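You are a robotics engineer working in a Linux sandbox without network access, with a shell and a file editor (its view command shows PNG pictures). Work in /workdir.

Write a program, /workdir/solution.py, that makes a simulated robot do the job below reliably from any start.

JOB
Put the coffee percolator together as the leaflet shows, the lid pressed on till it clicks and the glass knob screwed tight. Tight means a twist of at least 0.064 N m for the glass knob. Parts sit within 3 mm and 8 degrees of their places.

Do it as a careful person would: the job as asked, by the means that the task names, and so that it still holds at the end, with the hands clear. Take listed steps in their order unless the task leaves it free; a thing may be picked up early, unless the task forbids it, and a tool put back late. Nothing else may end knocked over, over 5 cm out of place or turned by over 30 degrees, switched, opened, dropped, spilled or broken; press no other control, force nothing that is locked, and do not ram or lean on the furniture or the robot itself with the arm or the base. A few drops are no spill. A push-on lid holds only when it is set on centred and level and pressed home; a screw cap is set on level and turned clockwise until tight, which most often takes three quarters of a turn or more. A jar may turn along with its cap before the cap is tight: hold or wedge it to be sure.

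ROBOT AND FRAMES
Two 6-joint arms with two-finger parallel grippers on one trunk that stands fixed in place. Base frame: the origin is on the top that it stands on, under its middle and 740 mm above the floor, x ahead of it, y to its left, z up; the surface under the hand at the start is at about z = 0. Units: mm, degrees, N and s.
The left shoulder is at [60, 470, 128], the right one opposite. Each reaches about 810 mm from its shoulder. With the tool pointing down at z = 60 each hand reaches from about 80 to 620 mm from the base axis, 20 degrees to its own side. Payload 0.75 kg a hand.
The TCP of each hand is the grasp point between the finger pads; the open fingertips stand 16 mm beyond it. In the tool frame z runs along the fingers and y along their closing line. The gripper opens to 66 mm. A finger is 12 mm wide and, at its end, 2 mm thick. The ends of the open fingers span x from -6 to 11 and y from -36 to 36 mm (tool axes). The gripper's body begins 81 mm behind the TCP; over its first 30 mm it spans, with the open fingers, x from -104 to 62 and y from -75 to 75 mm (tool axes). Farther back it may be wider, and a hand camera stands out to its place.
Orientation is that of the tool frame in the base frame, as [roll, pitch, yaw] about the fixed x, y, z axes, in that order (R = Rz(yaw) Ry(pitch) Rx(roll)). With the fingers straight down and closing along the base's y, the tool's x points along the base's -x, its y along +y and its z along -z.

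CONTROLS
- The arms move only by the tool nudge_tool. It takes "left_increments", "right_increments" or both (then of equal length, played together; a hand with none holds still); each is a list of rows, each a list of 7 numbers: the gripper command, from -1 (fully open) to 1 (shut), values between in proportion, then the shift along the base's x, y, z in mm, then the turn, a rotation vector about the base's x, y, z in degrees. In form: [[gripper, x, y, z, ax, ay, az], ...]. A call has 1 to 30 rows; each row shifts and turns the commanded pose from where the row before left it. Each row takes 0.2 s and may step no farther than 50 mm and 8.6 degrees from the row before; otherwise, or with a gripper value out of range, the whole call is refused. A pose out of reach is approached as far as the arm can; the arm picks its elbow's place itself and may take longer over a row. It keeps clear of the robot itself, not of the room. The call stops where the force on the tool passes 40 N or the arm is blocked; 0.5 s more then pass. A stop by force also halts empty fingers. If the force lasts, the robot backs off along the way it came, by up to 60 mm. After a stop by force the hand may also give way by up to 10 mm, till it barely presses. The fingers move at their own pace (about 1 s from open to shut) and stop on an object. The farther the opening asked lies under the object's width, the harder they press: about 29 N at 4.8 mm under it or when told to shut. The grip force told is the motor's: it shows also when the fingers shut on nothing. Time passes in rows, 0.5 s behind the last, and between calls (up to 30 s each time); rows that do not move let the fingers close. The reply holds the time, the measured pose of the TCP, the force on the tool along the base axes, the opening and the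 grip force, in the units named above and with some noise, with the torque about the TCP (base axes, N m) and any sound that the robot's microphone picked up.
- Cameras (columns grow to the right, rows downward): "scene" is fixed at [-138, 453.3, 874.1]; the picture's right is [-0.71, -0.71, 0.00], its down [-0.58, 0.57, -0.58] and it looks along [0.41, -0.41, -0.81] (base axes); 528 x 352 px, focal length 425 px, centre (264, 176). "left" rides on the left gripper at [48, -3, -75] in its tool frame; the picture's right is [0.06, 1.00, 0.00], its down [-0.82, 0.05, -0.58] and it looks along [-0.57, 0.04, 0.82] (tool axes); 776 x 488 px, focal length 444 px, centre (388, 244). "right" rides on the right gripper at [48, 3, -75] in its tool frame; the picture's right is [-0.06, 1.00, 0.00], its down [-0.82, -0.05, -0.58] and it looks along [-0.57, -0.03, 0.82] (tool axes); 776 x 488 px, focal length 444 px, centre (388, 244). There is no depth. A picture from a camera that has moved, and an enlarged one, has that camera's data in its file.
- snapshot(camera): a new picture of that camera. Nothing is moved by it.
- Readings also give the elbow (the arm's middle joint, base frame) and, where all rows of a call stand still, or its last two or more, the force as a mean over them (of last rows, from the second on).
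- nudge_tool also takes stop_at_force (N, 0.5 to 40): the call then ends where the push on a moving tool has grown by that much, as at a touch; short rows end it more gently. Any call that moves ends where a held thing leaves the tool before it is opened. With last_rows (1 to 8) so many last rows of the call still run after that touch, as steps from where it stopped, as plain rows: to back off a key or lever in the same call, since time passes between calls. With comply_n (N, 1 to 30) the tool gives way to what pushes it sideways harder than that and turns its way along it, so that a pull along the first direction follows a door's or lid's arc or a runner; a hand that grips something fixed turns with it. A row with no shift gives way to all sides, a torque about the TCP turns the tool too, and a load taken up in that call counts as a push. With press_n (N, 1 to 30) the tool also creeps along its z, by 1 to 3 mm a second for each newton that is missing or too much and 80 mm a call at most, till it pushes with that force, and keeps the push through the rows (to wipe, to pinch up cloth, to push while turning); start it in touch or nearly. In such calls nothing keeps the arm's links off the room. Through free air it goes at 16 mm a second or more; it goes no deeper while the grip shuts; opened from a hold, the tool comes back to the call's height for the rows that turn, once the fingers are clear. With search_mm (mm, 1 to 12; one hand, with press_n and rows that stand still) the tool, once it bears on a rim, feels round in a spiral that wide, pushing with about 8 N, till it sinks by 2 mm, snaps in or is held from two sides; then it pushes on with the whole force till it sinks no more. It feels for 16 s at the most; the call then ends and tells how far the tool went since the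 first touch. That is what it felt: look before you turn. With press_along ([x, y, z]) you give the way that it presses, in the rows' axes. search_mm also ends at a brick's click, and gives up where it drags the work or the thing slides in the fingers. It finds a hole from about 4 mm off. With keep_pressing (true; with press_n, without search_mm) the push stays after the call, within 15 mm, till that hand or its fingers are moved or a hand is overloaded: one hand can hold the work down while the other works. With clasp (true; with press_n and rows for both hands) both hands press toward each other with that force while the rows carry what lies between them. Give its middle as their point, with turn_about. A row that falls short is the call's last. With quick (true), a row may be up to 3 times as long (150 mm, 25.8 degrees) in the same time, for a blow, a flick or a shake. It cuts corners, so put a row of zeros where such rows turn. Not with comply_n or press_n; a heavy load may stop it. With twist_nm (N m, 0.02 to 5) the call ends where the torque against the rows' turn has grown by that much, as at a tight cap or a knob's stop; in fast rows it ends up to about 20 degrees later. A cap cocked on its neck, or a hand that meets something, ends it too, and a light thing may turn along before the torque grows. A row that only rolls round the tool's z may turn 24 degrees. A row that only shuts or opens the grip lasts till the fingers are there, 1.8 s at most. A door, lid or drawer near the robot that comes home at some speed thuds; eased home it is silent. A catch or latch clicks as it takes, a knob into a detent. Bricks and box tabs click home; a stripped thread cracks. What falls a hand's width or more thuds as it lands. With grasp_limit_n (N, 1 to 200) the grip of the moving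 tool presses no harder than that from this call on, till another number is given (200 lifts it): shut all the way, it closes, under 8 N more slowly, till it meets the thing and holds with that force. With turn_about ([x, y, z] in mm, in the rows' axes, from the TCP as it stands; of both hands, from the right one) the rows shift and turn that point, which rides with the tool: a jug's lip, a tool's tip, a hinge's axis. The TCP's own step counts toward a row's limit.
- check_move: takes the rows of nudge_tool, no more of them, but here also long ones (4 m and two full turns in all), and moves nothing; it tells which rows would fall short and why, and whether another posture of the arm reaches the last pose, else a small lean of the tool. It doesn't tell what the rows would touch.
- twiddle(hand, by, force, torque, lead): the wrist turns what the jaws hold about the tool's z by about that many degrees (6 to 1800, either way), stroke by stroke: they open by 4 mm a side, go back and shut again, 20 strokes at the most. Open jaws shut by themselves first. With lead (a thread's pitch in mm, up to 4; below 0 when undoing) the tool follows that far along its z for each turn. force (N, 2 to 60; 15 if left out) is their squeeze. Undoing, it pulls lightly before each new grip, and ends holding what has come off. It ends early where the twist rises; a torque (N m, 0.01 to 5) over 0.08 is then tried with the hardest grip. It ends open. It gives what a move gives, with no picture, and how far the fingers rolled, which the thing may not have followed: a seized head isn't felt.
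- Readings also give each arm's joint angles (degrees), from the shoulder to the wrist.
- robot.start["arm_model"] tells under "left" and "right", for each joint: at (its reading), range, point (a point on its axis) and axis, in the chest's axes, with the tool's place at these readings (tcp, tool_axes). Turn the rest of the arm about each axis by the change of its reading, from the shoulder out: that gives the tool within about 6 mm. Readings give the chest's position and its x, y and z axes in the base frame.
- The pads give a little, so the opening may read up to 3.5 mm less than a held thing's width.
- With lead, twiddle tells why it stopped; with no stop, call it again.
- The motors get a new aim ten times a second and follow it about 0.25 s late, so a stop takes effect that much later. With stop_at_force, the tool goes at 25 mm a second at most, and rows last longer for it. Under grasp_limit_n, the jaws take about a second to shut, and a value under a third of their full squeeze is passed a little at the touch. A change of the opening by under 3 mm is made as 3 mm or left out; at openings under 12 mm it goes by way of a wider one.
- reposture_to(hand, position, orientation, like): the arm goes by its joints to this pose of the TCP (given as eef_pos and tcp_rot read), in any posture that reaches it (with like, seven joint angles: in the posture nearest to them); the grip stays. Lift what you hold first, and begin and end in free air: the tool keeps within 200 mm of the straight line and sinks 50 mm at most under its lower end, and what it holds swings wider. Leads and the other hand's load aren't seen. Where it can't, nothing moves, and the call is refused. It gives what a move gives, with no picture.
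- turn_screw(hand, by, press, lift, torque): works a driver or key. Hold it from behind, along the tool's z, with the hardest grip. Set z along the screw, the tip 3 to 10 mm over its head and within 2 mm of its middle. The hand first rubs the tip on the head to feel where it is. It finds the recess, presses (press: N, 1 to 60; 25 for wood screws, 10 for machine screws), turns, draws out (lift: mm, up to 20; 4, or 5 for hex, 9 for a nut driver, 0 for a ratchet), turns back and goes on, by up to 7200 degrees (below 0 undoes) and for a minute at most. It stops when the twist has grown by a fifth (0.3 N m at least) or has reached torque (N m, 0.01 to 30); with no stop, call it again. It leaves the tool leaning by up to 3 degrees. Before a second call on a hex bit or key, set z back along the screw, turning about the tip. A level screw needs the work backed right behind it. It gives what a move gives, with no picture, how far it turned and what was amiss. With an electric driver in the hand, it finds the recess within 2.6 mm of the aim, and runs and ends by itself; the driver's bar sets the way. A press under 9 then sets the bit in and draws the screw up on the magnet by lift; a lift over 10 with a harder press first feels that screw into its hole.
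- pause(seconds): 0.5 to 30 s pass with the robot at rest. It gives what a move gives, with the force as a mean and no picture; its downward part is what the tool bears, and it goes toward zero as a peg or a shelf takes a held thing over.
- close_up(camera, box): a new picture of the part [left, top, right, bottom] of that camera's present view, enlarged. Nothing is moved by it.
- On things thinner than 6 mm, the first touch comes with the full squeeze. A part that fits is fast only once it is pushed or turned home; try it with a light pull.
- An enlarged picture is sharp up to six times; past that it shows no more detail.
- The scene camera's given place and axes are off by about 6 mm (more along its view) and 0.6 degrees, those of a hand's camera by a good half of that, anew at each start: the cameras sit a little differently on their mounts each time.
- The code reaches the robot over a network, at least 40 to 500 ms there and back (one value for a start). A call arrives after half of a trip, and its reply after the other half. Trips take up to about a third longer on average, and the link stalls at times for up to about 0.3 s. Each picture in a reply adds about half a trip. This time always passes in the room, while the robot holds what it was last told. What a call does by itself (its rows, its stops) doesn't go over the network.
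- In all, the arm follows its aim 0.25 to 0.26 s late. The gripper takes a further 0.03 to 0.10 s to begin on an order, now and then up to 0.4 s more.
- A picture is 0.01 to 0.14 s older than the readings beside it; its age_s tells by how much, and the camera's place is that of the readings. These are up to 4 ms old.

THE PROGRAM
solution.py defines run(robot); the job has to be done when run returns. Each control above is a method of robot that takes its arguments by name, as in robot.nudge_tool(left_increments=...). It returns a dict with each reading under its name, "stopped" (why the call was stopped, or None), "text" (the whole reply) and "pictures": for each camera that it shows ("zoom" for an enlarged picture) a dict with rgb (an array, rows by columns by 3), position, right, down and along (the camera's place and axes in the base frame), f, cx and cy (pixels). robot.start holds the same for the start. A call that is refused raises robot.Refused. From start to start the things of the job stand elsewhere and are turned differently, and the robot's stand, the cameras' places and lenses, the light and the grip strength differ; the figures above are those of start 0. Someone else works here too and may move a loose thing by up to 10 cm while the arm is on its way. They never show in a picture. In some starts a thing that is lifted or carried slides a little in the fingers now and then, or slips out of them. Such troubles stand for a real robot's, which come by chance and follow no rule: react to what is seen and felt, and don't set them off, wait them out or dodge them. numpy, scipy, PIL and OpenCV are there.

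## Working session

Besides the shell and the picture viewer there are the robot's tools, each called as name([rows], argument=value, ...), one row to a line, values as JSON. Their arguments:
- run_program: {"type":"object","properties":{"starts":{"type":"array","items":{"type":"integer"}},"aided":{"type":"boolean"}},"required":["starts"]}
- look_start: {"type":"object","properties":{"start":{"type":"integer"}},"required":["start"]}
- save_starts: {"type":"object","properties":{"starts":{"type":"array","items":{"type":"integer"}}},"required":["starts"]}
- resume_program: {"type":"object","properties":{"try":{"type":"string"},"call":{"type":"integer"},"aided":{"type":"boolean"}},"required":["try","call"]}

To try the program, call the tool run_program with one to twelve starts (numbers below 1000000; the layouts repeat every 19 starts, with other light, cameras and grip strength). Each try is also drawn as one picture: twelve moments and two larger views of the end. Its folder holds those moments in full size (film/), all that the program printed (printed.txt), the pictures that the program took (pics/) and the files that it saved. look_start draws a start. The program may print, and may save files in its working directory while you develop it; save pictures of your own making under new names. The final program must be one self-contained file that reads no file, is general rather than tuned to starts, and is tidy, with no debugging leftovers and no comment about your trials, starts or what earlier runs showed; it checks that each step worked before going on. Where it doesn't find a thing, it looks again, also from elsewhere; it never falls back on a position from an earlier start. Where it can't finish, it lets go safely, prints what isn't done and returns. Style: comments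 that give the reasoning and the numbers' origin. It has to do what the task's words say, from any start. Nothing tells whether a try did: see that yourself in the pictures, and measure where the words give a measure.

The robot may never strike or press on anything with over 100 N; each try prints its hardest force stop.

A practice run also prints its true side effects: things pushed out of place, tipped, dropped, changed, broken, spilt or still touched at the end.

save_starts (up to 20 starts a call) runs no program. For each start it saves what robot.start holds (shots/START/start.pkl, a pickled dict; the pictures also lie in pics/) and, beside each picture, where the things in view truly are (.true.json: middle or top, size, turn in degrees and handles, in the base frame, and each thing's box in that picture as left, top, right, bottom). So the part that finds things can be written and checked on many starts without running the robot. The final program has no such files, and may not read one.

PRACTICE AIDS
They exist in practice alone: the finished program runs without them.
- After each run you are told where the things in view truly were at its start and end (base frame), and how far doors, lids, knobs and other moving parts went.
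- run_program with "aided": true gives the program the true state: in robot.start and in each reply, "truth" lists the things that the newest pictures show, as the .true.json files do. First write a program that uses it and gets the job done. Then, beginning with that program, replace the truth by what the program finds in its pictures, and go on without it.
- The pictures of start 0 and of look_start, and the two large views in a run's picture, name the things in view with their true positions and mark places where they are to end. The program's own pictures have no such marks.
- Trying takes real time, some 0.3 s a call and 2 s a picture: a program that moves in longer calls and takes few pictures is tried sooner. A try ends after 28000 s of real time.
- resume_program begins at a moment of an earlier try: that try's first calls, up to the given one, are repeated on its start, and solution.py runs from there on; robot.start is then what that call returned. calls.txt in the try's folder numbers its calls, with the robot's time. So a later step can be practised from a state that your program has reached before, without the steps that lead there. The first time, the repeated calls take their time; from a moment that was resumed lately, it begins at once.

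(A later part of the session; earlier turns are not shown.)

run_program(starts=[135,136,137,138,139,140,141,142,143,144,145,146], aided=false)

```text
start 135: the program ran to its end; ended at 864 s after 462 calls; force stops 0; side effects: none; picture: runs/057_start135/film.png
truly, at the start (base frame, mm): percolator pot middle [274.0, -51.0, 68.0], turned 32.0 degrees; pump stem middle [393.0, 167.0, 73.0], turned -95.0 degrees; coffee basket middle [187.0, -266.0, 26.0], turned -82.0 degrees; mesh filter middle [240.0, 262.0, 13.0], turned -95.0 degrees; water spreader middle [350.0, 259.0, 15.0], turned -95.0 degrees; percolator lid middle [325.0, -278.0, 21.0], turned -82.0 degrees; glass knob middle [220.0, -345.0, 21.0], turned -148.0 degrees; pump tray middle [312.0, 224.0, 7.0], turned -95.0 degrees; percolator leaflet middle [577.0, -54.0, 133.0], turned -87.0 degrees; basket tray middle [264.0, -287.0, 6.0], turned -82.0 degrees
truly, at the end (base frame, mm): percolator pot middle [272.0, -49.0, 68.0], turned 28.0 degrees; pump stem middle [266.0, -52.0, 72.0], turned -125.0 degrees; coffee basket middle [266.0, -52.0, 93.0], turned 177.0 degrees; water spreader middle [266.0, -52.0, 119.0], turned 109.0 degrees; percolator lid middle [266.0, -52.0, 143.0], turned 166.0 degrees; glass knob middle [266.0, -52.0, 169.0], turned -117.0 degrees; basket tray middle [264.0, -287.0, 6.0], turned -82.0 degrees; pump tray middle [312.0, 224.0, 7.0], turned -95.0 degrees
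The percolator is put together, the lid clicked home and the knob tight.

start 136: the program ran to its end; ended at 798 s after 443 calls; force stops 0; side effects: none; picture: runs/057_start136/film.png
truly, at the start (base frame, mm): percolator pot middle [189.0, 12.0, 68.0], turned 23.0 degrees; pump stem middle [278.0, 207.0, 73.0], turned -90.0 degrees; coil spring middle [132.0, 195.0, 13.0], turned 25.0 degrees; coffee basket middle [98.0, -175.0, 26.0], turned -94.0 degrees; mesh filter middle [115.0, 267.0, 13.0], turned 171.0 degrees; water spreader middle [228.0, 295.0, 15.0], turned -90.0 degrees; percolator lid middle [228.0, -180.0, 21.0], turned -80.0 degrees; glass knob middle [154.0, -333.0, 16.0], turned 143.0 degrees; percolator leaflet middle [465.0, 143.0, 133.0], turned -87.0 degrees; pump tray middle [193.0, 257.0, 7.0], turned -90.0 degrees; basket tray middle [169.0, -212.0, 6.0], turned -94.0 degrees
truly, at the end (base frame, mm): percolator pot middle [189.0, 14.0, 68.0], turned 20.0 degrees; coffee basket middle [183.0, 11.0, 93.0], turned -52.0 degrees; water spreader middle [183.0, 11.0, 119.0], turned 117.0 degrees; percolator lid middle [183.0, 12.0, 143.0], turned -68.0 degrees; glass knob middle [183.0, 12.0, 169.0], turned 140.0 degrees; basket tray middle [169.0, -212.0, 6.0], turned -94.0 degrees; pump tray middle [193.0, 257.0, 7.0], turned -90.0 degrees; percolator leaflet middle [465.0, 143.0, 133.0], turned -87.0 degrees
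The percolator is put together, the lid clicked home and the knob tight.

start 137: the program ran to its end; ended at 1210 s after 599 calls; force stops 0; side effects: none; picture: runs/057_start137/film.png
truly, at the start (base frame, mm): percolator pot middle [302.0, -22.0, 68.0], turned -19.0 degrees; pump stem middle [381.0, 212.0, 73.0], turned -92.0 degrees; coil spring middle [248.0, 219.0, 13.0], turned 0.0 degrees; coffee basket middle [206.0, -208.0, 26.0], turned 98.0 degrees; mesh filter middle [224.0, 299.0, 13.0], turned -92.0 degrees; water spreader middle [334.0, 302.0, 15.0], turned -92.0 degrees; percolator lid middle [337.0, -198.0, 21.0], turned 103.0 degrees; glass knob middle [233.0, -336.0, 18.0], turned 25.0 degrees; pump tray middle [297.0, 265.0, 7.0], turned -92.0 degrees; basket tray middle [294.0, -224.0, 6.0], turned -88.0 degrees; percolator leaflet middle [572.0, 0.0, 133.0], turned -92.0 degrees
truly, at the end (base frame, mm): percolator pot middle [300.0, -19.0, 68.0], turned -25.0 degrees; pump stem middle [294.0, -16.0, 72.0], turned -105.0 degrees; coffee basket middle [294.0, -16.0, 93.0], turned 19.0 degrees; water spreader middle [294.0, -16.0, 119.0], turned 106.0 degrees; percolator lid middle [294.0, -17.0, 143.0], turned 85.0 degrees; glass knob middle [294.0, -17.0, 169.0], turned 25.0 degrees; basket tray middle [294.0, -224.0, 6.0], turned -88.0 degrees; pump tray middle [298.0, 265.0, 7.0], turned -92.0 degrees
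With the stem: the left arm was stopped: stopped in row 5 (left hand): the held thing left the tool; the commanded pose is now the measured one.
The stem has fallen over.
The stem has fallen over.
The percolator is put together, the lid clicked home and the knob tight.

start 138: the program ran to its end; ended at 913 s after 489 calls; force stops 0; side effects: none; picture: runs/057_start138/film.png
truly, at the start (base frame, mm): percolator pot middle [178.0, -54.0, 68.0], turned 21.0 degrees; pump stem middle [283.0, 142.0, 73.0], turned -88.0 degrees; coil spring middle [161.0, 141.0, 13.0], turned 87.0 degrees; coffee basket middle [129.0, -236.0, 26.0], turned -92.0 degrees; mesh filter middle [121.0, 219.0, 13.0], turned -88.0 degrees; water spreader middle [231.0, 229.0, 15.0], turned -88.0 degrees; percolator lid middle [277.0, -253.0, 21.0], turned -72.0 degrees; glass knob middle [120.0, -327.0, 21.0], turned -75.0 degrees; percolator leaflet middle [475.0, 57.0, 133.0], turned -93.0 degrees; pump tray middle [197.0, 189.0, 7.0], turned -88.0 degrees; basket tray middle [201.0, -271.0, 6.0], turned -92.0 degrees
truly, at the end (base frame, mm): percolator pot middle [177.0, -55.0, 68.0], turned 18.0 degrees; pump stem middle [171.0, -57.0, 72.0], turned 98.0 degrees; coffee basket middle [171.0, -57.0, 93.0], turned -18.0 degrees; mesh filter middle [171.0, -57.0, 83.0], turned -1.0 degrees; water spreader middle [171.0, -56.0, 119.0], turned -155.0 degrees; percolator lid middle [171.0, -57.0, 143.0], turned -46.0 degrees; glass knob middle [171.0, -57.0, 169.0], turned -90.0 degrees; basket tray middle [201.0, -271.0, 6.0], turned -92.0 degrees; pump tray middle [197.0, 189.0, 7.0], turned -88.0 degrees; percolator leaflet middle [475.0, 57.0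, 133.0], turned -93.0 degrees
With the spreader: the spreader is not where it was.
The percolator is put together, the lid clicked home and the knob tight.

start 139: the program ran to its end; ended at 772 s after 432 calls; force stops 0; side effects: none; picture: runs/057_start139/film.png
truly, at the start (base frame, mm): percolator pot middle [256.0, 5.0, 68.0], turned -148.0 degrees; pump stem middle [331.0, 225.0, 73.0], turned -87.0 degrees; coil spring middle [149.0, 314.0, 13.0], turned 42.0 degrees; coffee basket middle [188.0, -223.0, 26.0], turned -88.0 degrees; mesh filter middle [170.0, 226.0, 13.0], turned 119.0 degrees; water spreader middle [276.0, 310.0, 15.0], turned -87.0 degrees; percolator lid middle [325.0, -250.0, 21.0], turned -88.0 degrees; glass knob middle [183.0, -316.0, 21.0], turned 134.0 degrees; pump tray middle [243.0, 270.0, 7.0], turned -87.0 degrees; percolator leaflet middle [529.0, -23.0, 133.0], turned -93.0 degrees; basket tray middle [263.0, -253.0, 6.0], turned -88.0 degrees
truly, at the end (base frame, mm): percolator pot middle [258.0, 11.0, 68.0], turned -149.0 degrees; coffee basket middle [264.0, 15.0, 93.0], turned 172.0 degrees; water spreader middle [264.0, 15.0, 119.0], turned 123.0 degrees; percolator lid middle [263.0, 15.0, 143.0], turned -60.0 degrees; glass knob middle [263.0, 15.0, 169.0], turned 157.0 degrees; pump tray middle [243.0, 270.0, 7.0], turned -87.0 degrees; basket tray middle [263.0, -253.0, 6.0], turned -88.0 degrees
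The percolator is put together, the lid clicked home and the knob tight.

start 140: the program ran to its end; ended at 1104 s after 602 calls; force stops 0; side effects: none; picture: runs/057_start140/film.png
truly, at the start (base frame, mm): percolator pot middle [208.0, -52.0, 68.0], turned -91.0 degrees; pump stem middle [330.0, 152.0, 73.0], turned -89.0 degrees; coil spring middle [162.0, 263.0, 13.0], turned -174.0 degrees; coffee basket middle [172.0, -238.0, 26.0], turned -90.0 degrees; mesh filter middle [167.0, 174.0, 13.0], turned -18.0 degrees; water spreader middle [278.0, 238.0, 15.0], turned -89.0 degrees; percolator lid middle [320.0, -254.0, 21.0], turned 2.0 degrees; glass knob middle [302.0, -388.0, 16.0], turned -109.0 degrees; percolator leaflet middle [530.0, -60.0, 133.0], turned -95.0 degrees; pump tray middle [244.0, 200.0, 7.0], turned -89.0 degrees; basket tray middle [245.0, -270.0, 6.0], turned -90.0 degrees
truly, at the end (base frame, mm): percolator pot middle [206.0, -48.0, 68.0], turned -96.0 degrees; pump stem middle [206.0, -42.0, 72.0], turned -141.0 degrees; coffee basket middle [206.0, -42.0, 93.0], turned 150.0 degrees; water spreader middle [206.0, -42.0, 119.0], turned 119.0 degrees; percolator lid middle [207.0, -42.0, 143.0], turned 27.0 degrees; glass knob middle [207.0, -42.0, 169.0], turned -70.0 degrees; pump tray middle [244.0, 200.0, 7.0], turned -89.0 degrees; basket tray middle [245.0, -270.0, 6.0], turned -90.0 degrees
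With the stem: the left arm was stopped: stopped in row 5 (left hand): the held thing left the tool; the commanded pose is now the measured one.
With the basket: the basket is not where it was.
With the basket: the right arm was stopped: stopped in row 9 (right hand): the held thing left the tool; the commanded pose is now the measured one.
The percolator is put together, the lid clicked home and the knob tight.

start 141: the program ran to its end; ended at 1022 s after 505 calls; force stops 0; side effects: none; picture: runs/057_start141/film.png
truly, at the start (base frame, mm): percolator pot middle [308.0, -41.0, 68.0], turned 50.0 degrees; pump stem middle [387.0, 159.0, 73.0], turned -93.0 degrees; coil spring middle [317.0, 167.0, 13.0], turned -150.0 degrees; coffee basket middle [197.0, -264.0, 26.0], turned -169.0 degrees; water spreader middle [341.0, 249.0, 15.0], turned -93.0 degrees; percolator lid middle [338.0, -277.0, 21.0], turned -86.0 degrees; pump tray middle [304.0, 212.0, 7.0], turned -93.0 degrees; basket tray middle [276.0, -281.0, 6.0], turned -86.0 degrees; percolator leaflet middle [568.0, 57.0, 133.0], turned -91.0 degrees
truly, at the end (base frame, mm): percolator pot middle [310.0, -36.0, 68.0], turned 44.0 degrees; pump stem middle [304.0, -39.0, 72.0], turned -121.0 degrees; coil spring middle [305.0, -40.0, 64.0], turned -57.0 degrees; coffee basket middle [304.0, -40.0, 93.0], turned 87.0 degrees; water spreader middle [305.0, -40.0, 119.0], turned 101.0 degrees; percolator lid middle [305.0, -40.0, 143.0], turned -68.0 degrees; glass knob middle [305.0, -40.0, 169.0], turned 94.0 degrees; basket tray middle [276.0, -281.0, 6.0], turned -86.0 degrees; pump tray middle [304.0, 212.0, 7.0], turned -93.0 degrees
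With the lid: the right arm was stopped: stopped in row 10 (right hand): the held thing left the tool; the commanded pose is now the measured one.
The percolator is put together, the lid clicked home and the knob tight.

start 142: the program ran to its end; ended at 721 s after 431 calls; force stops 0; side effects: none; picture: runs/057_start142/film.png
truly, at the start (base frame, mm): percolator pot middle [170.0, 14.0, 68.0], turned -102.0 degrees; pump stem middle [348.0, 209.0, 73.0], turned -86.0 degrees; coil spring middle [300.0, 182.0, 13.0], turned -19.0 degrees; coffee basket middle [169.0, -204.0, 26.0], turned -88.0 degrees; mesh filter middle [192.0, 209.0, 13.0], turned 90.0 degrees; water spreader middle [292.0, 293.0, 15.0], turned -86.0 degrees; percolator lid middle [305.0, -231.0, 21.0], turned -88.0 degrees; glass knob middle [204.0, -306.0, 21.0], turned -61.0 degrees; pump tray middle [260.0, 253.0, 7.0], turned -86.0 degrees; percolator leaflet middle [530.0, 35.0, 133.0], turned -86.0 degrees; basket tray middle [243.0, -233.0, 6.0], turned -88.0 degrees
truly, at the end (base frame, mm): percolator pot middle [167.0, 17.0, 68.0], turned -112.0 degrees; coffee basket middle [169.0, 23.0, 93.0], turned 165.0 degrees; water spreader middle [170.0, 23.0, 119.0], turned 88.0 degrees; percolator lid middle [170.0, 23.0, 143.0], turned 174.0 degrees; glass knob middle [170.0, 23.0, 169.0], turned -18.0 degrees; basket tray middle [243.0, -233.0, 6.0], turned -88.0 degrees; pump tray middle [260.0, 253.0, 7.0], turned -86.0 degrees
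The percolator is put together, the lid clicked home and the knob tight.

start 143: the program ran to its end; ended at 936 s after 531 calls; force stops 0; side effects: none; picture: runs/057_start143/film.png
truly, at the start (base frame, mm): percolator pot middle [295.0, -48.0, 68.0], turned -130.0 degrees; pump stem middle [379.0, 138.0, 73.0], turned -97.0 degrees; coffee basket middle [232.0, -303.0, 26.0], turned -81.0 degrees; mesh filter middle [219.0, 174.0, 13.0], turned -35.0 degrees; water spreader middle [340.0, 232.0, 15.0], turned -97.0 degrees; percolator lid middle [370.0, -314.0, 21.0], turned -81.0 degrees; glass knob middle [271.0, -378.0, 21.0], turned 30.0 degrees; pump tray middle [301.0, 198.0, 7.0], turned -97.0 degrees; basket tray middle [309.0, -323.0, 6.0], turned -81.0 degrees; percolator leaflet middle [579.0, -33.0, 133.0], turned -89.0 degrees
truly, at the end (base frame, mm): percolator pot middle [296.0, -46.0, 68.0], turned -132.0 degrees; pump stem middle [300.0, -41.0, 72.0], turned -112.0 degrees; coffee basket middle [301.0, -41.0, 93.0], turned 174.0 degrees; water spreader middle [300.0, -41.0, 119.0], turned 177.0 degrees; percolator lid middle [300.0, -40.0, 143.0], turned -50.0 degrees; glass knob middle [300.0, -40.0, 169.0], turned -167.0 degrees; pump tray middle [301.0, 198.0, 7.0], turned -97.0 degrees; basket tray middle [309.0, -323.0, 6.0], turned -81.0 degrees
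With the stem: the left arm was stopped: stopped in row 5 (left hand): the held thing left the tool; the commanded pose is now the measured one.
With the knob: the right arm was stopped: stopped in row 7 (right hand): the held thing left the tool; the commanded pose is now the measured one.
The percolator is put together, the lid clicked home and the knob tight.

start 144: the program ran to its end; ended at 2559 s after 948 calls; force stops 0; side effects: none; picture: runs/057_start144/film.png
truly, at the start (base frame, mm): percolator pot middle [176.0, -34.0, 68.0], turned -51.0 degrees; pump stem middle [280.0, 140.0, 73.0], turned -90.0 degrees; coil spring middle [148.0, 134.0, 13.0], turned 119.0 degrees; coffee basket middle [122.0, -238.0, 26.0], turned -90.0 degrees; mesh filter middle [120.0, 222.0, 13.0], turned -90.0 degrees; water spreader middle [230.0, 228.0, 15.0], turned -90.0 degrees; percolator lid middle [261.0, -249.0, 21.0], turned -177.0 degrees; glass knob middle [196.0, -387.0, 16.0], turned 126.0 degrees; percolator leaflet middle [457.0, -16.0, 133.0], turned -88.0 degrees; pump tray middle [195.0, 190.0, 7.0], turned -90.0 degrees; basket tray middle [195.0, -270.0, 6.0], turned -90.0 degrees
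truly, at the end (base frame, mm): percolator pot middle [176.0, -34.0, 68.0], turned -51.0 degrees; pump stem middle [195.0, 75.0, 17.0], turned -44.0 degrees; coil spring middle [148.0, 134.0, 13.0], turned 119.0 degrees; coffee basket middle [122.0, -238.0, 26.0], turned -90.0 degrees; mesh filter middle [120.0, 222.0, 13.0], turned -90.0 degrees; water spreader middle [230.0, 228.0, 15.0], turned -90.0 degrees; percolator lid middle [261.0, -249.0, 21.0], turned -177.0 degrees; glass knob middle [196.0, -387.0, 16.0], turned 126.0 degrees; basket tray middle [195.0, -270.0, 6.0], turned -90.0 degrees; pump tray middle [195.0, 190.0, 7.0], turned -90.0 degrees; percolator leaflet middle [457.0, -16.0, 133.0], turned -88.0 degrees
With the stem: the left arm was stopped: stopped in row 5 (left hand): the held thing left the tool; the commanded pose is now the measured one.
The stem has fallen over.
With the stem: there is no way to stand the stem up.
The stem has fallen over.
With the stem: there is no way to stand the stem up.
The stem has fallen over.
With the stem: there is no way to stand the stem up.
The stem has fallen over.
With the stem: there is no way to stand the stem up.
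The stem has fallen over.
With the stem: there is no way to stand the stem up.
The stem has fallen over.
With the stem: there is no way to stand the stem up.
The stem has fallen over.
With the stem: there is no way to stand the stem up.
The stem has fallen over.
With the stem: there is no way to stand the stem up.
The stem has fallen over.
With the stem: there is no way to stand the stem up.
The stem has fallen over.
With the stem: there is no way to stand the stem up.
The stem has fallen over.
With the stem: there is no way to stand the stem up.
Not done, since the stem could not be fitted.  Still to be fitted: stem, spring, basket, filter, spreader, lid, knob.

start 145: the program ran to its end; ended at 769 s after 443 calls; force stops 0; side effects: none; picture: runs/057_start145/film.png
truly, at the start (base frame, mm): percolator pot middle [153.0, 17.0, 68.0], turned 98.0 degrees; pump stem middle [238.0, 189.0, 73.0], turned -92.0 degrees; coffee basket middle [67.0, -193.0, 26.0], turned -87.0 degrees; mesh filter middle [75.0, 286.0, 13.0], turned -126.0 degrees; water spreader middle [191.0, 278.0, 15.0], turned -92.0 degrees; percolator lid middle [212.0, -226.0, 21.0], turned -70.0 degrees; glass knob middle [57.0, -293.0, 21.0], turned 30.0 degrees; pump tray middle [155.0, 242.0, 7.0], turned -92.0 degrees; percolator leaflet middle [424.0, 3.0, 133.0], turned -91.0 degrees; basket tray middle [142.0, -221.0, 6.0], turned -87.0 degrees
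truly, at the end (base frame, mm): percolator pot middle [152.0, 21.0, 68.0], turned 94.0 degrees; coffee basket middle [153.0, 14.0, 93.0], turned -173.0 degrees; water spreader middle [153.0, 14.0, 119.0], turned 167.0 degrees; percolator lid middle [152.0, 14.0, 143.0], turned 8.0 degrees; glass knob middle [152.0, 14.0, 169.0], turned -9.0 degrees; basket tray middle [142.0, -221.0, 6.0], turned -87.0 degrees; pump tray middle [155.0, 242.0, 7.0], turned -92.0 degrees; percolator leaflet middle [424.0, 3.0, 133.0], turned -91.0 degrees
The percolator is put together, the lid clicked home and the knob tight.

start 146: the program ran to its end; ended at 1258 s after 594 calls; force stops 0; side effects: none; picture: runs/057_start146/film.png
truly, at the start (base frame, mm): percolator pot middle [230.0, 22.0, 68.0], turned 26.0 degrees; pump stem middle [330.0, 190.0, 73.0], turned -90.0 degrees; coil spring middle [208.0, 198.0, 13.0], turned -76.0 degrees; coffee basket middle [160.0, -223.0, 26.0], turned 93.0 degrees; mesh filter middle [170.0, 272.0, 13.0], turned -90.0 degrees; water spreader middle [280.0, 278.0, 15.0], turned -90.0 degrees; percolator lid middle [306.0, -226.0, 21.0], turned -103.0 degrees; glass knob middle [283.0, -335.0, 18.0], turned -166.0 degrees; basket tray middle [245.0, -213.0, 6.0], turned -103.0 degrees; percolator leaflet middle [531.0, 76.0, 133.0], turned -86.0 degrees; pump tray middle [245.0, 240.0, 7.0], turned -90.0 degrees
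truly, at the end (base frame, mm): percolator pot middle [229.0, 23.0, 68.0], turned 22.0 degrees; water spreader middle [223.0, 21.0, 119.0], turned -70.0 degrees; percolator lid middle [223.0, 21.0, 143.0], turned -100.0 degrees; glass knob middle [223.0, 21.0, 169.0], turned -122.0 degrees; pump tray middle [245.0, 240.0, 7.0], turned -90.0 degrees; basket tray middle [245.0, -213.0, 6.0], turned -103.0 degrees
With the lid: the right arm was stopped: stopped in row 9 (right hand): the held thing left the tool; the commanded pose is now the measured one.
With the knob: the right arm was stopped: stopped in row 5 (right hand): the held thing left the tool; the commanded pose is now the measured one.
The knob has fallen over.
The percolator is put together, the lid clicked home and the knob tight.
```

View /workdir/runs/057_start144/film.png

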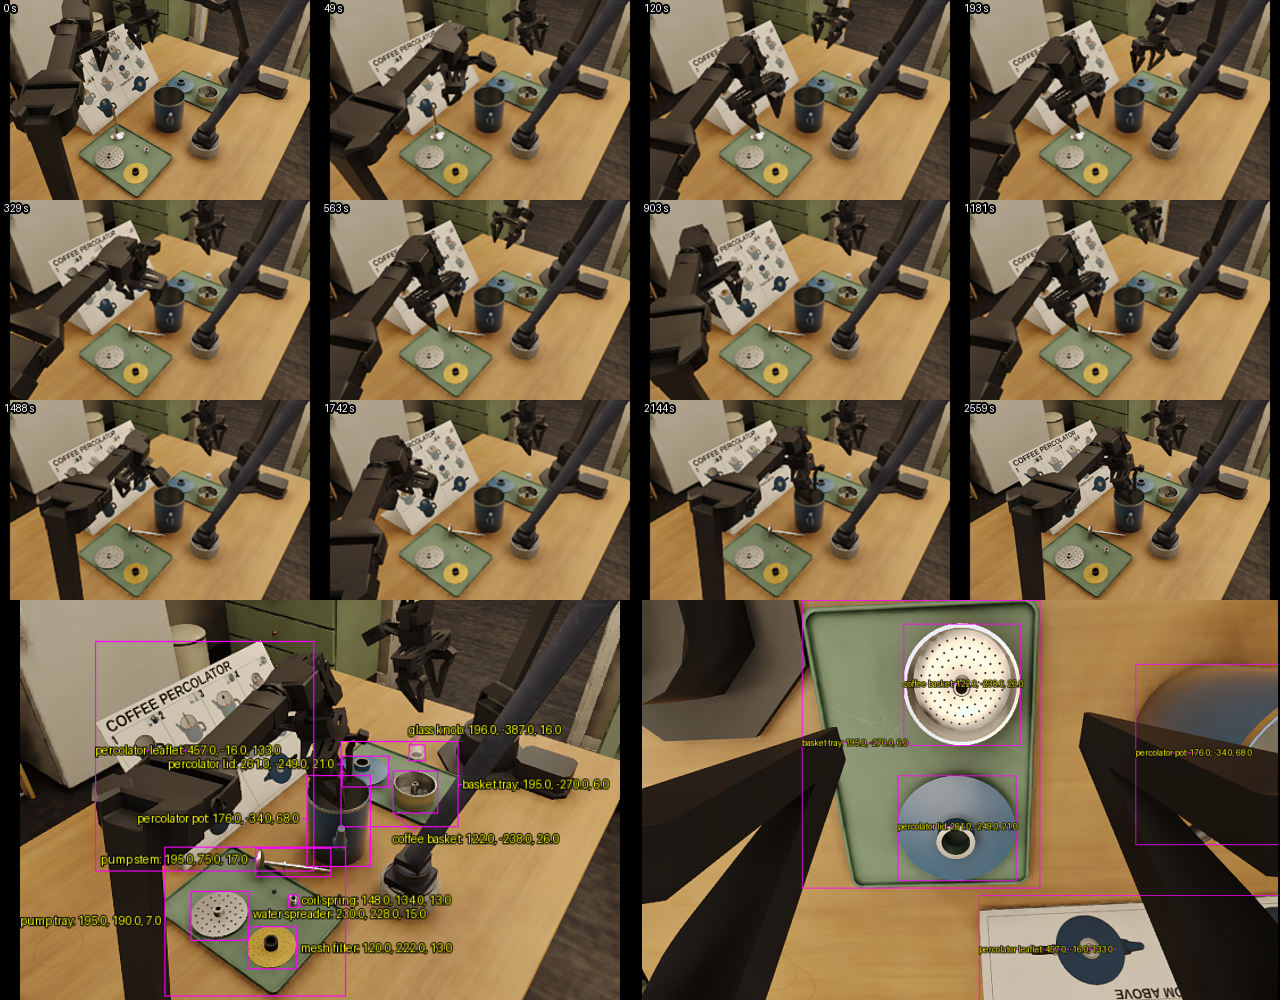

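```bash
cd /workdir && cat src/b_vision.py && cat src/z_dev.py && cat w/res.py
```

```text
# ---------------------------------------------------------------------------
# The parts.  All are turned shapes, so each is a list of circles and cylinder
# outlines about its axis: radii and heights over its foot in mm, measured in
# enlarged pictures.  "shade" weighs the change of red, green and blue going
# outward across the edge where its sign is known; "arc" is the stretch that
# shows, in degrees to either side of the direction of the camera.
# ---------------------------------------------------------------------------

Edge = namedtuple("Edge", "r z shade arc top", defaults=(None, (0, 180), None))
BLUE, YELLOW, LIGHT = np.array([[-1, 0, 1], [0.9, 0.2, -0.5], [0.58, 0.58, 0.58]])
NEAR, FAR = (0, 85), (95, 180)

SHAPES = {
    "pot": [Edge(55.7, 135, -BLUE), Edge(53.55, 135, BLUE)],
    "stem": [Edge(25, 3, arc=(0, 150)), Edge(8.8, 50, arc=(0, 140)), Edge(4, 60, top=128),
             Edge(1.9, 134, LIGHT)],
    "tip": [Edge(3, 0), Edge(2.1, 0, LIGHT)],
    "spring": [Edge(6.9, 14.3, -LIGHT), Edge(5, 14.3, LIGHT)],
    "basket": [Edge(44, 42), Edge(41.4, 42), Edge(4.5, 41, LIGHT)],
    "filter": [Edge(38.5, 2, -YELLOW), Edge(11, 16, arc=(80, 180)), Edge(7.45, 16, LIGHT)],
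    "spreader": [Edge(47, 7), Edge(4.5, 19, LIGHT), Edge(9, 19, arc=(0, 90))],
    "lid": [Edge(58, 10, -BLUE), Edge(18, 31.6), Edge(13.3, 31.6, LIGHT)],
    "knob": [Edge(18, 10, arc=(0, 120)), Edge(18, 6, arc=(0, 70)), Edge(12.7, 6, LIGHT),
             Edge(16, 12, top=23)],
}

# The ways in which the slim parts come to lie if they fall over: on their side, the stem also
# leaning on something, the knob also on its bevel or head.  edges: what then shows from above.
# slope: the axis', in degrees.  height: the foot's.  holds: how far from the foot it can be
# gripped.  alike: the turn after which it looks the same.  score: that of a true sighting.
Fall = namedtuple("Fall", "edges slope height holds alike score")
TOP, UPPER = (0, 60), (0, 90)
FALLS = {
    "stem": [Fall([Edge(25, 0, arc=TOP), Edge(25, 4, arc=TOP),
                   Edge(3, 17, top=44), Edge(3, 54, top=92), Edge(3, 94, top=131)],
                  slope, 25, (80, 95), 360, 0.385) for slope in (-8, 4, 16)],
    "spring": [Fall([Edge(7.5, 2, top=14), *(Edge(7, z, arc=TOP) for z in (2, 8, 14))],
                    0, 7.5, (8,), 180, 0.25)],
    "knob": [Fall([Edge(12.7, 0, arc=UPPER), Edge(12.7, 6, arc=(30, 90)), Edge(12.7, 1, top=5),
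                   Edge(16, 12, top=23), Edge(12, 29, arc=(0, 80))], -9, 19, (17,), 360, 0.14),
             Fall([Edge(12.7, 0, arc=(90, 180)), Edge(12.7, 6, arc=UPPER), Edge(18, 6),
                   Edge(16, 12, top=23), Edge(16, 24, arc=(0, 70))], -50, 29.5, (17,), 360, 0.22),
             Fall([Edge(12.7, 0), Edge(18, 6)], -90, 32, (17,), 30, 0.36)],
}

Sighting = namedtuple("Sighting", "foot axis match seen")


class Picture:
    """A picture with its camera's place, and a mask of what the fingers leave free."""

    def __init__(self, raw, position, axes):
        self.rgb = raw["rgb"].astype(np.float32)
        self.position, self.axes = position, axes
        self.f, self.centre = raw["f"], np.array([raw["cx"], raw["cy"]])
        self.free = np.zeros(self.rgb.shape[:2], np.uint8)
        self.free[3:-3, 3:-3] = 1

    def project(self, points):
        local = (points - self.position) @ self.axes
        return self.centre + self.f * local[..., :2] / np.maximum(local[..., 2:], 1.0)

    def scale(self, point):
        """Pixels to the millimetre at that point."""
        return self.f / max((point - self.position) @ self.axes[:, 2], 1.0)

    def hide(self, corners):
        hull = cv2.convexHull(self.project(corners).astype(np.int32))
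        cv2.fillConvexPoly(self.free, hull, 0)

    def shows(self, pixels):
        return sample(self.free, pixels[None], cv2.INTER_NEAREST, cv2.BORDER_CONSTANT)[0] > 0


def sample(image, pixels, way=cv2.INTER_LINEAR, border=cv2.BORDER_REPLICATE):
    # A pixel's middle lies half a pixel past its index.
    return cv2.remap(image, (pixels - 0.5).astype(np.float32), None, way, borderMode=border)


def across(axis, toward):
    """Two unit vectors square to the axis, the first as near to "toward" as may be."""
    second = unit(np.cross(axis, toward + 1e-6))
    return np.cross(second, axis), second


def outline(edges, foot, axis, eye):
    """Points along the edges as seen from the eye: place, tangent, outward way, edge number."""
    u, v = across(axis, eye - foot)
    found = []
    for number, edge in enumerate(edges):
        if edge.top is None:
            # Large circles get more points, since they tell more.
            count = int((12 + 5 * np.sqrt(edge.r)) * (edge.arc[1] - edge.arc[0]) / 180)
            half = np.radians(np.linspace(*edge.arc, 2 * count + 1)[1::2])
            height = np.full(count, float(edge.z))
        elif (eye - foot) @ u < 4 * edge.r:
            continue  # From nearly straight above, a cylinder shows no sides.
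        else:
            count = int(3 * np.sqrt(edge.top - edge.z))
            half = np.full(count, np.arccos(edge.r / ((eye - foot) @ u)))
            height = np.linspace(edge.z, edge.top, count)
        around, height = np.r_[half, -half][:, None], np.r_[height, height][:, None]
        outward = np.cos(around) * u + np.sin(around) * v
        tangent = np.cross(axis, outward) if edge.top is None else np.tile(axis, (2 * count, 1))
        found.append((foot + edge.r * outward + height * axis, tangent, outward,
                      np.full(2 * count, number)))
    return [np.concatenate(column) for column in zip(*found)]


def edges_across(picture, pixels, normals, shades, reach):
    """The three strongest edges within reach (px) along each normal: offsets and weights."""
    steps = np.arange(-reach - 4, reach + 4.1, 0.5)
    along = normals[:, ::-1] * [1, -1]
    colour = sum(sample(picture.rgb, (pixels + side * along)[:, None] + steps[:, None] * normals[:, None])
                 for side in (-1, 0, 1)) / 3
    slope = 2 * gaussian_filter1d(colour, 1.6, axis=1, order=1)[:, 6:-6]
    signed = shades.any(axis=1)[:, None]
    strength = np.where(signed, np.einsum("ijk,ik->ij", slope, shades), np.linalg.norm(slope, axis=2))
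    before, here, after = strength[:, :-2], strength[:, 1:-1], strength[:, 2:]
    # Grain gives slopes of up to 2 grey levels a pixel; from 12 on an edge is beyond doubt.
    peaks = np.where((here > before) & (here >= after) & (here > 2.5), here, 0)
    offsets = steps[7:-7] + 0.25 * (before - after) / np.minimum(before - 2 * here + after, -1e-6)
    best = np.argsort(-peaks, axis=1)[:, :3]
    peaks, offsets = np.take_along_axis(peaks, best, 1), np.take_along_axis(offsets, best, 1)
    return np.where(peaks > 0, offsets, 1e3), np.sqrt(np.minimum(peaks / 12, 1))


def agree(jacobian, offsets, weights, stiffness, rest, slack, guess):
    """The step that puts most points on an edge; the stiffness draws it toward "rest".

    Rims have two edges close together and much is hidden, so with "guess" random
    handfuls of edges are tried first and the one that suits most others is kept."""
    size = jacobian.shape[1]
    step = np.zeros(size)
    if guess:
        chance = weights.ravel() ** 2 + 1e-9
        picks = np.random.default_rng(0).choice(chance.size, (1500, size), p=chance / chance.sum())
        rows, wanted = jacobian[picks // 3], offsets.ravel()[picks][..., None]
        steps = np.linalg.solve(rows.transpose(0, 2, 1) @ rows + stiffness,
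                                ((rows * wanted).sum(1) + stiffness @ rest)[..., None])[..., 0]
        steps[0] = 0
        miss = ((steps @ jacobian.T)[..., None] - offsets).astype(np.float32) / (1.5 * slack)
        fit = (weights.astype(np.float32) * np.maximum(0, 1 - miss * miss)).max(2).sum(1)
        step = steps[np.argmax(fit - 2 * (((steps - rest) @ stiffness) * (steps - rest)).sum(1))]
    every = np.arange(len(offsets))
    for width in slack * np.array([3, 2.2, 1.8, 1.5, 1.5, 1.5]):
        nearest = np.abs(offsets - (jacobian @ step)[:, None]).argmin(1)
        miss = offsets[every, nearest] - jacobian @ step
        weight = weights[every, nearest] * np.maximum(0, 1 - (miss / width) ** 2) ** 2
        step = np.linalg.solve(jacobian.T @ (jacobian * weight[:, None]) + stiffness,
                               jacobian.T @ (weight * offsets[every, nearest]) + stiffness @ rest)
    return step, weights[every, nearest] * (np.abs(miss) < slack)


def pixel_frame(picture, points, tangents, outward):
    """Pixels, outward normals in the picture, and the pixels moved along them per mm of shift."""
    pixels = picture.project(points)
    moved = np.stack([(picture.project(points + 0.01 * e) - pixels) * 100 for e in np.eye(3)], 2)
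    normals = np.einsum("ijk,ik->ij", moved, tangents)[:, ::-1] * [1, -1]
    normals /= np.linalg.norm(normals, axis=1)[:, None] + 1e-9
    normals *= np.where(np.einsum("ij,ijk,ik->i", normals, moved, outward) < 0, -1, 1)[:, None]
    return pixels, normals, np.einsum("ij,ijk->ik", normals, moved)


def fit(picture, edges, foot, axis, reach=3.0, lean=5.0, rise=30.0):
    """Lay a shape on the picture's edges, from a guess that is right to "reach" mm.

    "lean" (degrees) and "rise" (mm) say how far its axis and height are in doubt."""
    first_foot, first_axis = foot, axis
    shades = np.array([np.zeros(3) if e.shade is None else e.shade for e in edges])
    scale = picture.scale(foot + edges[0].z * axis)
    # The circles are really polygons, up to 0.12 mm off round; a round wire's edges are softer yet.
    slack = max(1.0, (0.3 if edges is SHAPES["spring"] else 0.12) * scale)
    for span, guess in ((max(reach * scale, 4), True), (max(reach * scale / 2, 4), True),
                        (3 * slack, False), (2 * slack, False)):
        points, tangents, outward, number = outline(edges, foot, axis, picture.position)
        pixels, normals, shift = pixel_frame(picture, points, tangents, outward)
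        shown = picture.shows(pixels)
        if shown.sum() < 12:
            return Sighting(foot, axis, 0.0, 0.0)
        pivot = foot + edges[0].z * axis
        tilts = np.array(across(axis, np.array([0.3, 0.9, 0.1])))
        jacobian = np.c_[shift, np.radians(np.cross(points - pivot, shift) @ tilts.T)][shown]
        offsets, weights = edges_across(picture, pixels[shown], normals[shown], shades[number[shown]], span)
        stiffness = np.diag((slack / np.array([30, 30, rise, lean, lean])) ** 2)
        rest = np.r_[first_foot + edges[0].z * first_axis - pivot, tilts @ swing(axis, first_axis)]
        step, hits = agree(jacobian, offsets, weights, stiffness, rest, slack, guess)
        axis = turn(step[3:] @ tilts) @ axis
        foot = pivot + step[:3] - edges[0].z * axis
    return Sighting(foot, axis, hits.mean(), shown.mean())


def grain_in(picture, smooth, plane):
    """Draw a picture flat on a grid of points, and tell for each how edges run there.

    Returns the cosine and sine of twice their normal's angle, and what the picture shows."""
    pixels = picture.project(plane)
    drawn = sample(smooth, pixels)
    free = sample(picture.free, pixels, cv2.INTER_NEAREST, cv2.BORDER_CONSTANT)
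    gx, gy = cv2.Sobel(drawn, -1, 1, 0) / 8, cv2.Sobel(drawn, -1, 0, 1) / 8
    xx, yy, xy = (np.einsum("ijk,ijk->ij", a, b) for a, b in ((gx, gx), (gy, gy), (gx, gy)))
    # Each edge counts alike once its slope is over 5 grey levels a cell.
    norm = free / (xx + yy + 25)
    return np.array([(xx - yy) * norm, 2 * xy * norm, free])


def candidates(picture, edges, foot, axis, half, heights, count):
    """Likely places of a shape within "half" mm of the foot, best first.

    The picture is drawn flat into the plane of each circle, where the circle is
    round, and every place is scored by how well the edges there run round it."""
    circles = [e for e in edges if e.top is None and e.r >= 0.3 * edges[0].r]
    scale = picture.scale(foot)
    grain = max(edges[0].r / 30, half / 200, 0.7 / scale)
    smooth = cv2.GaussianBlur(picture.rgb, (0, 0), max(0.5, 0.5 * grain * scale))
    u, v = across(axis, picture.position - foot)
    cells = int((half + edges[0].r) / grain) + 3
    x, y = np.meshgrid(*[np.arange(-cells, cells + 1) * grain] * 2)
    plane = foot + x[..., None] * u + y[..., None] * v
    scores = np.zeros((len(heights),) + x.shape, np.float32)
    for edge in circles:
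        size = int(edge.r / grain) + 3
        i, j = np.meshgrid(*[np.arange(-size, size + 1)] * 2)
        around = np.arctan2(j, i)
        band = np.exp(-0.5 * (np.hypot(i, j) - edge.r / grain) ** 2)
        band *= (np.degrees(np.abs(around)) >= edge.arc[0]) & (np.degrees(np.abs(around)) <= edge.arc[1])
        band *= np.sqrt(edge.r) / band.sum()
        for score, height in zip(scores, heights):
            cosine, sine, _ = grain_in(picture, smooth, plane + (height + edge.z) * axis)
            score += cv2.filter2D(cosine, -1, band * np.cos(2 * around))
            score += cv2.filter2D(sine, -1, band * np.sin(2 * around))
    best = np.where(np.maximum(np.abs(x), np.abs(y)) <= half, scores.max(0), 0)
    rows, columns = np.nonzero((best == maximum_filter(best, int(0.5 * edges[0].r / grain) | 1)) & (best > 0))
    order = np.argsort(-best[rows, columns])[:count]
    return [plane[i, j] + heights[scores[:, i, j].argmax()] * axis for i, j in zip(rows[order], columns[order])]


def search(picture, name, foot, half, heights, count=3, lean=0.5, axis=UP):
    """Sightings of a part within "half" mm of the foot, best first."""
    edges, heights = SHAPES[name], np.asarray(heights, float)
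    # The spring's round wire gives no sharp size, so its height is taken as told.
    rise = 0.1 if name == "spring" else max(np.ptp(heights) / 2, 1.5)
    found = [fit(picture, edges, place, axis, min(4.0, 0.3 * edges[0].r), lean, rise)
             for place in candidates(picture, edges, foot, axis, half, heights, count)]
    return sorted((s for s in found if s.seen > 0.3), key=lambda s: -s.match * min(s.seen, 0.6))


def clutter(picture, foot, closing):
    """How much lies where the open fingers would stand beside the spring, closing that way.

    Under a finger's end a bare tray varies by up to 15 grey levels, a rim or a peg by 20 to 50."""
    patch = np.arange(11, 19)[:, None, None] * closing + np.arange(-7, 8)[:, None] * np.cross(UP, closing)
    colours = [sample(picture.rgb, picture.project(foot + 7 * UP + side * patch)) for side in (-1, 1)]
    return max(np.std(colours, axis=(1, 2)).max() - 15, 0)


def search_fallen(pictures, earlier, fall, middle, half, heading=None):
    """Likely places of a fallen part's first hold within "half" mm of the middle, best first.

    All pictures are drawn into the same level planes, 1 mm a cell and 2 mm apart; only what
    truly lies in a plane adds up there.  What showed in the earlier pictures is taken off.
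    With a heading, the search keeps near that and is finer."""
    hold = fall.holds[0]
    margin = hold + 20  # no outline reaches farther from the grip
    size = 2 * (half + margin) + 1
    # Enlarged pictures are drawn finer at first, or the spring's coils would blur.
    fine = int(np.clip(round(pictures[0].scale(middle) / 1.5), 1, 3))
    x, y = np.meshgrid(*[(np.arange(size * fine) + 0.5) / fine - size / 2] * 2)

    def mean_grain(group, plane):
        total = sum((grain_in(picture, picture.rgb, plane) for picture in group), np.zeros((3, *x.shape)))
        grain = np.dstack(total[:2] / (total[2] + 0.5)).astype(np.float32)
        return cv2.GaussianBlur(cv2.resize(grain, (size, size), interpolation=cv2.INTER_AREA), (0, 0), 1)

    @cache
    def grain_at(level):
        plane = np.dstack([x + middle[0], y + middle[1], 0 * x + 2 * level])
        now, then = mean_grain(pictures, plane), mean_grain(earlier, plane)
        return now * np.clip(1 - (now * then).sum(2) / ((now * now).sum(2) + 1e-6), 0, 1)[..., None]

    # From one heading to the next no edge moves by over 4 mm.  It may lie on other things.
    step, maps, tried = 300 / margin, [], []
    poses = (product(np.arange(0, fall.alike, step), [0], [3]) if heading is None else
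             product(heading + step * np.arange(-2, 2.1, 0.5), range(-2, 9, 2), (0, 2.5, 5, 8)))
    for heading, slope, floor in poses:
        axis = turn([0, 0, heading]) @ turn([0, -fall.slope - slope, 0]) @ [1, 0, 0]
        grip = (floor + fall.height + hold * axis[2]) * UP
        points, tangents, _, number = outline(fall.edges, grip - hold * axis, axis, 1e4 * UP)
        doubled = -np.c_[tangents[:, 0] ** 2 - tangents[:, 1] ** 2, 2 * tangents[:, 0] * tangents[:, 1]]
        scores = np.zeros((len(fall.edges), 2 * half + 1, 2 * half + 1), np.float32)
        cells = np.rint(points / [1, 1, 2]).astype(int) + [margin, margin, 0]
        for (j, i, level), way, k in zip(cells, doubled / np.bincount(number)[number, None], number):
            scores[k] += cv2.transform(grain_at(level)[i:i + 2 * half + 1, j:j + 2 * half + 1], way[None])
        # By the geometric mean every edge has to show.
        maps.append(np.exp(np.log(np.maximum(scores, 0.03)).mean(0)) / fall.score)
        tried.append((grip + middle * LEVEL - half * LEVEL, axis))
    best, which = np.max(maps, 0), np.argmax(maps, 0)
    found = [Sighting(tried[which[i, j]][0] + [j, i, 0], tried[which[i, j]][1], best[i, j], 1)
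             for i, j in np.argwhere(best == maximum_filter(best, 15))]
    return sorted(found, key=lambda s: -s.match)[:50]


def gleam(picture, lying):
    """By how many grey levels a lying stem's tube is whiter than what shows 7 mm to either side."""
    aside = np.arange(-7, 7.1, 0.5)[:, None] * unit(np.cross(lying.axis, picture.position - lying.foot))
    points = lying.foot + np.arange(-60, 50, 3)[:, None, None] * lying.axis + aside
    white = sample(picture.rgb, picture.project(points)).min(2)
    return np.median(white[:, 8:-8].max(1) - white[:, [0, -1]].max(1))


def measure_fallen(pictures, name, spot):
    """The way of lying that suits enlarged pictures of a spot best, and the sighting for it; or None."""
    found = []
    for fall in FALLS[name] if len(pictures) > 1 else []:
        rough = search_fallen(pictures, [], fall, spot, 20)[0]
        lying = search_fallen(pictures, [], fall, rough.foot, 8, bearing(rough.axis))[0]
        # A tray's rim scores up to 0.75 as a spring or knob.  It has the very outline of a stem,
        # but a gleam under 25, where bright metal has over 75.
        if lying.match > 0.78 and (name != "stem" or np.median([gleam(p, lying) for p in pictures]) > 45):
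            found.append((fall, lying))
    return max(found, key=lambda pair: pair[1].match, default=None)


# The outline of one finger as its own camera sees it, in the tool frame with y
# counted from the pad: both corners of its end, and a point along each side.
FINGER_END = np.array([[7.4, 0, 16.5], [-2.5, 0, 16.5]])
FINGER_LINES = [(FINGER_END[0], FINGER_END[1], [0, -1, 0]),
                (FINGER_END[1], [-15.7, 3.7, -20], [0, -1, 0]),
                (FINGER_END[0] + [0, 1.9, 0], [12.6, 14.0, -10], [1, 0, 1])]
FINGER = np.array([[9, -1, 17.5], [-4, -1, 17.5], [9, 3, 17.5], [19, 26, -36], [-28, 5, -49],
                   [-30, 70, -49], [20, 70, -40]])
FINGER_MOUNT = np.array([[x, y, -45] for x in (-30, 29) for y in (5, 70)])


def on_fingers(points, opening):
    return [(points + [0, opening / 2, 0]) * [1, side, 1] for side in (-1, 1)]


def finger_shift(picture, opening):
    """How far the fingers lie from where a picture posed in the tool frame expects them."""
    share = np.linspace(0.12, 0.88, 12)[:, None]
    points, tangents, outward = (
        np.concatenate(on_fingers(np.concatenate(rows), gap)) for rows, gap in (
            ([a + share * (b - a) for a, b, _ in FINGER_LINES], opening),
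            ([0 * share + unit(b - a) for a, b, _ in FINGER_LINES], 0),
            ([0 * share + way for _, _, way in FINGER_LINES], 0)))
    shift = np.zeros(3)
    for reach, slack in ((50, 3.0), (20, 2.0), (8, 1.5), (4, 1.2)):
        pixels, normals, jacobian = pixel_frame(picture, points + shift, tangents, outward)
        offsets, weights = edges_across(picture, pixels, normals, np.tile(LIGHT, (len(points), 1)), reach)
        step, hits = agree(jacobian, offsets, weights, 0.02 * np.eye(3), -shift, slack, reach > 4)
        shift += step
    return shift, hits.mean()


# ---- development layer
import time, pickle, traceback
np.set_printoptions(precision=2, suppress=True, linewidth=170)
DEV = dict(n=0, log=open("log.txt", "w"), tiles=[], truth={}, robot=None, recs=[])
def dlog(*a):
    print(*a, file=DEV["log"]); DEV["log"].flush()
Job.note = lambda self, *a: dlog("   ", *a)
_fit = fit
def fit(picture, edges, *a, **k):
    s = _fit(picture, edges, *a, **k)
    if hasattr(picture, "fits"): picture.fits.append((edges, s))
    return s
def flush():
    for n, pic, tag in DEV["tiles"]:
        d = pic.rgb.astype("u1").copy()
        cs, _ = cv2.findContours(pic.free, cv2.RETR_LIST, cv2.CHAIN_APPROX_SIMPLE); cv2.drawContours(d, cs, -1, (255, 0, 255), 1)
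        best = {}
        for e, s in pic.fits:
            if id(e) not in best or s.match * min(s.seen, .3) > best[id(e)][1].match * min(best[id(e)][1].seen, .3): best[id(e)] = (e, s)
        txt = tag
        for e, s in best.values():
            txt += " %.2f/%.2f" % (s.match, s.seen)
            for p in pic.project(outline(e, s.foot, s.axis, pic.position)[0]):
                if abs(p).max() < 5000: cv2.circle(d, (int((p[0] - .5) * 16), int((p[1] - .5) * 16)), 22, (255, 0, 0), -1, cv2.LINE_AA, 4)
        cv2.putText(d, "%d %s" % (n, txt), (5, 22), 0, .7, (0, 255, 0), 2)
        cv2.imwrite("d%03d.jpg" % n, d[..., ::-1], [1, 85]); dlog("      pic", n, txt)
    DEV["tiles"] = []
_look = Arm.look
def look(self, *a, **k):
    flush(); shot = self.shoot(*a, **k); pic = self.view(shot); pic.fits = []; DEV["n"] += 1
    DEV["tiles"].append((DEV["n"], pic, self.side[0] + " " + DEV.get("tag", "")))
    DEV["recs"].append(dict(n=DEV["n"], tag=DEV.get("tag", ""), side=self.side, call=DEV["robot"].calls, pos=pic.position, axes=pic.axes, f=pic.f, c=pic.centre,
                            pose=self.linkage.pose(shot.joints), w=shot.opening, fits=pic.fits, held=self.held))
    return pic
Arm.look = look
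def plain(x):
    if isinstance(x, tuple) and hasattr(x, "_fields"): return ("__nt", type(x).__name__, [plain(v) for v in x])
    if isinstance(x, (list, tuple)): return type(x)(plain(v) for v in x)
    if isinstance(x, dict): return {k: plain(v) for k, v in x.items() if k != "pictures"} if "rgb" not in x else dict(x, rgb=x["rgb"].shape)
    if isinstance(x, (Arm, Linkage, Job)): return ("__ob", type(x).__name__, {k: plain(v) for k, v in x.__dict__.items() if k != "robot"})
    return x
def unplain(x, robot):
    if isinstance(x, tuple) and len(x) == 3 and isinstance(x[0], str) and x[0] == "__nt": return globals()[x[1]](*[unplain(v, robot) for v in x[2]])
    if isinstance(x, tuple) and len(x) == 3 and isinstance(x[0], str) and x[0] == "__ob":
        o = object.__new__(globals()[x[1]]); o.__dict__.update({k: unplain(v, robot) for k, v in x[2].items()}); o.robot = robot; return o
    if isinstance(x, (list, tuple)): return type(x)(unplain(v, robot) for v in x)
    if isinstance(x, dict): return {k: unplain(v, robot) for k, v in x.items()} if "rgb" not in x else dict(x, rgb=np.zeros(x["rgb"], "u1"))
    return x
def dump(job, nm, a):
    if nm != "survey": pickle.dump(plain(job), open("s%04d_%s_%s.pkl" % (DEV["robot"].calls, nm, "".join(x for x in a if isinstance(x, str))), "wb"))
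def wrap_step(cls, nm):
    f = getattr(cls, nm)
    def g(self, *a, **k):
        flush(); dump(self, nm, a); names = [x for x in a if isinstance(x, str)]; old = DEV.get("tag", ""); DEV["tag"] = nm + " " + " ".join(names)
        dlog("==", DEV["tag"], "call", DEV["robot"].calls, "t", self.arms[0].reply["clock"], self.arms[1].reply["clock"], "cpu %.0f" % time.process_time())
        try: return f(self, *a, **k)
        except Trouble as t:
            flush(); dlog("!! ", DEV["tag"], t); raise
        finally: flush(); DEV["tag"] = old
    setattr(cls, nm, g)
for nm in ("survey", "pick", "put", "inspect", "fasten", "refind", "recover", "set_down", "rescue"):
    if hasattr(Job, nm): wrap_step(Job, nm)
_cal = Arm.calibrate
def calibrate(self):
    m = _cal(self); dlog("cal", self.side, len(self.seen), len(m), "".join(f.name[0] for f in self.seen), np.round(m, 1), self.linkage.errors, self.mount_shift); return m
Arm.calibrate = calibrate
_votes = Job.votes
def votes(self, name, *a, **k):
    v = _votes(self, name, *a, **k); dlog("votes", name, [(np.round(s.foot).tolist(), round(float(s.match), 2), s.seen) for s in v[:3]]); return v
Job.votes = votes
_sight = Job.sight
def sight(self, arm, name, guess, *a, **k):
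    s = _sight(self, arm, name, guess, *a, **k)
    dlog("    sight", name, s and (s.foot, s.foot - guess.foot, np.degrees(s.axis[:2]), round(float(s.match), 2)), "pad", arm.where(), "w", arm.opening); return s
Job.sight = sight
_ch = Job.check_hold
def check_hold(self, arm, name):
    b = self.holding(arm).foot; _ch(self, arm, name)
    if name == "stem": dlog("    stem slid", self.holding(arm).foot - b)
Job.check_hold = check_hold
_edge = Arm.edge
def edge(self, goal, point, joints, *a, **k):
    q = self.joints; m0 = goal - self.where(point); _edge(self, goal, point, joints, *a, **k)
    dlog("        edge", joints, m0, "->", goal - self.where(point), "dq", self.joints - q)
Arm.edge = edge
_follow = Arm.follow
def follow(self, path, *a, **k):
    _follow(self, path, *a, **k)
    if self.joints[2] < 45: dlog("        edge: follow want", path[-1], "miss", self.joints - path[-1], "aim-", self.aim - path[-1], "band", self.band[1:3], self.aim_known, "J", self.reply[self.side + "_joint angles"])
Arm.follow = follow
class Proxy:
    def __init__(s, r): s.r = r; s.start = r.start; s.Refused = r.Refused; s.calls = 0; s.last = r.start
    def __getattr__(s, k):
        def f(**kw):
            s.calls += 1; r = getattr(s.r, k)(**kw)
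            if "left_eef_pos" in r: s.last = r
            extra = [l for l in r["text"].split("\n") if not l.startswith(("left_", "right_", "clock", "chest", "stops so far", "right joints allow", "left joints allow")) and k not in ("snapshot", "close_up") and l.strip()]
            if extra or r.get("stopped"): dlog("  >>", s.calls, k, r.get("stopped"), " | ".join(extra)[:300])
            return r
        return f
_run = run
def run(robot):
    DEV["robot"] = Proxy(robot)
    try:
        if "RESUME" in globals():
            import base64; DEV["robot"].calls = RESUME[0]
            job = unplain(pickle.loads(base64.b64decode(RESUME[1])), DEV["robot"])
            job.missed = getattr(job, "missed", []); job.homes = getattr(job, "homes", {})
            for a in job.arms:
                a.sounds = job.sounds; a.stops = getattr(a, "stops", 0); a.taken = getattr(a, "taken", None)
                if not hasattr(a.linkage, "ranges"): a.linkage.ranges = np.array([[-173, -102, 4, -173, -103, -173], [173, 68, 176, 173, 124, 173.]])
            resumed(job)
        else: _run(DEV["robot"])
    except Exception: dlog(traceback.format_exc()); print("CRASH", traceback.format_exc()[-150:])
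    finally:
        flush(); dlog("end cpu %.0f" % time.process_time())
        for r in DEV["recs"]: r["fits"] = [([tuple(x) for x in e], tuple(s)) for e, s in r["fits"]]
        pickle.dump(DEV["recs"], open("recs.pkl", "wb"))
# usage: res.py RUN CALL 'code using job'
import sys,glob,base64,os,textwrap
os.system('/workdir/w/mk.sh')
f=sorted(glob.glob('/workdir/runs/%s/s%04d_*.pkl'%(sys.argv[1],int(sys.argv[2]))))[0]; print(f)
open('/workdir/solution.py','a').write("\nRESUME=(%d,%r)\ndef resumed(job):\n    L, R = job.arms\n%s\n"%(int(sys.argv[2]),base64.b64encode(open(f,'rb').read()).decode(),textwrap.indent(sys.argv[3],'    ')))
```

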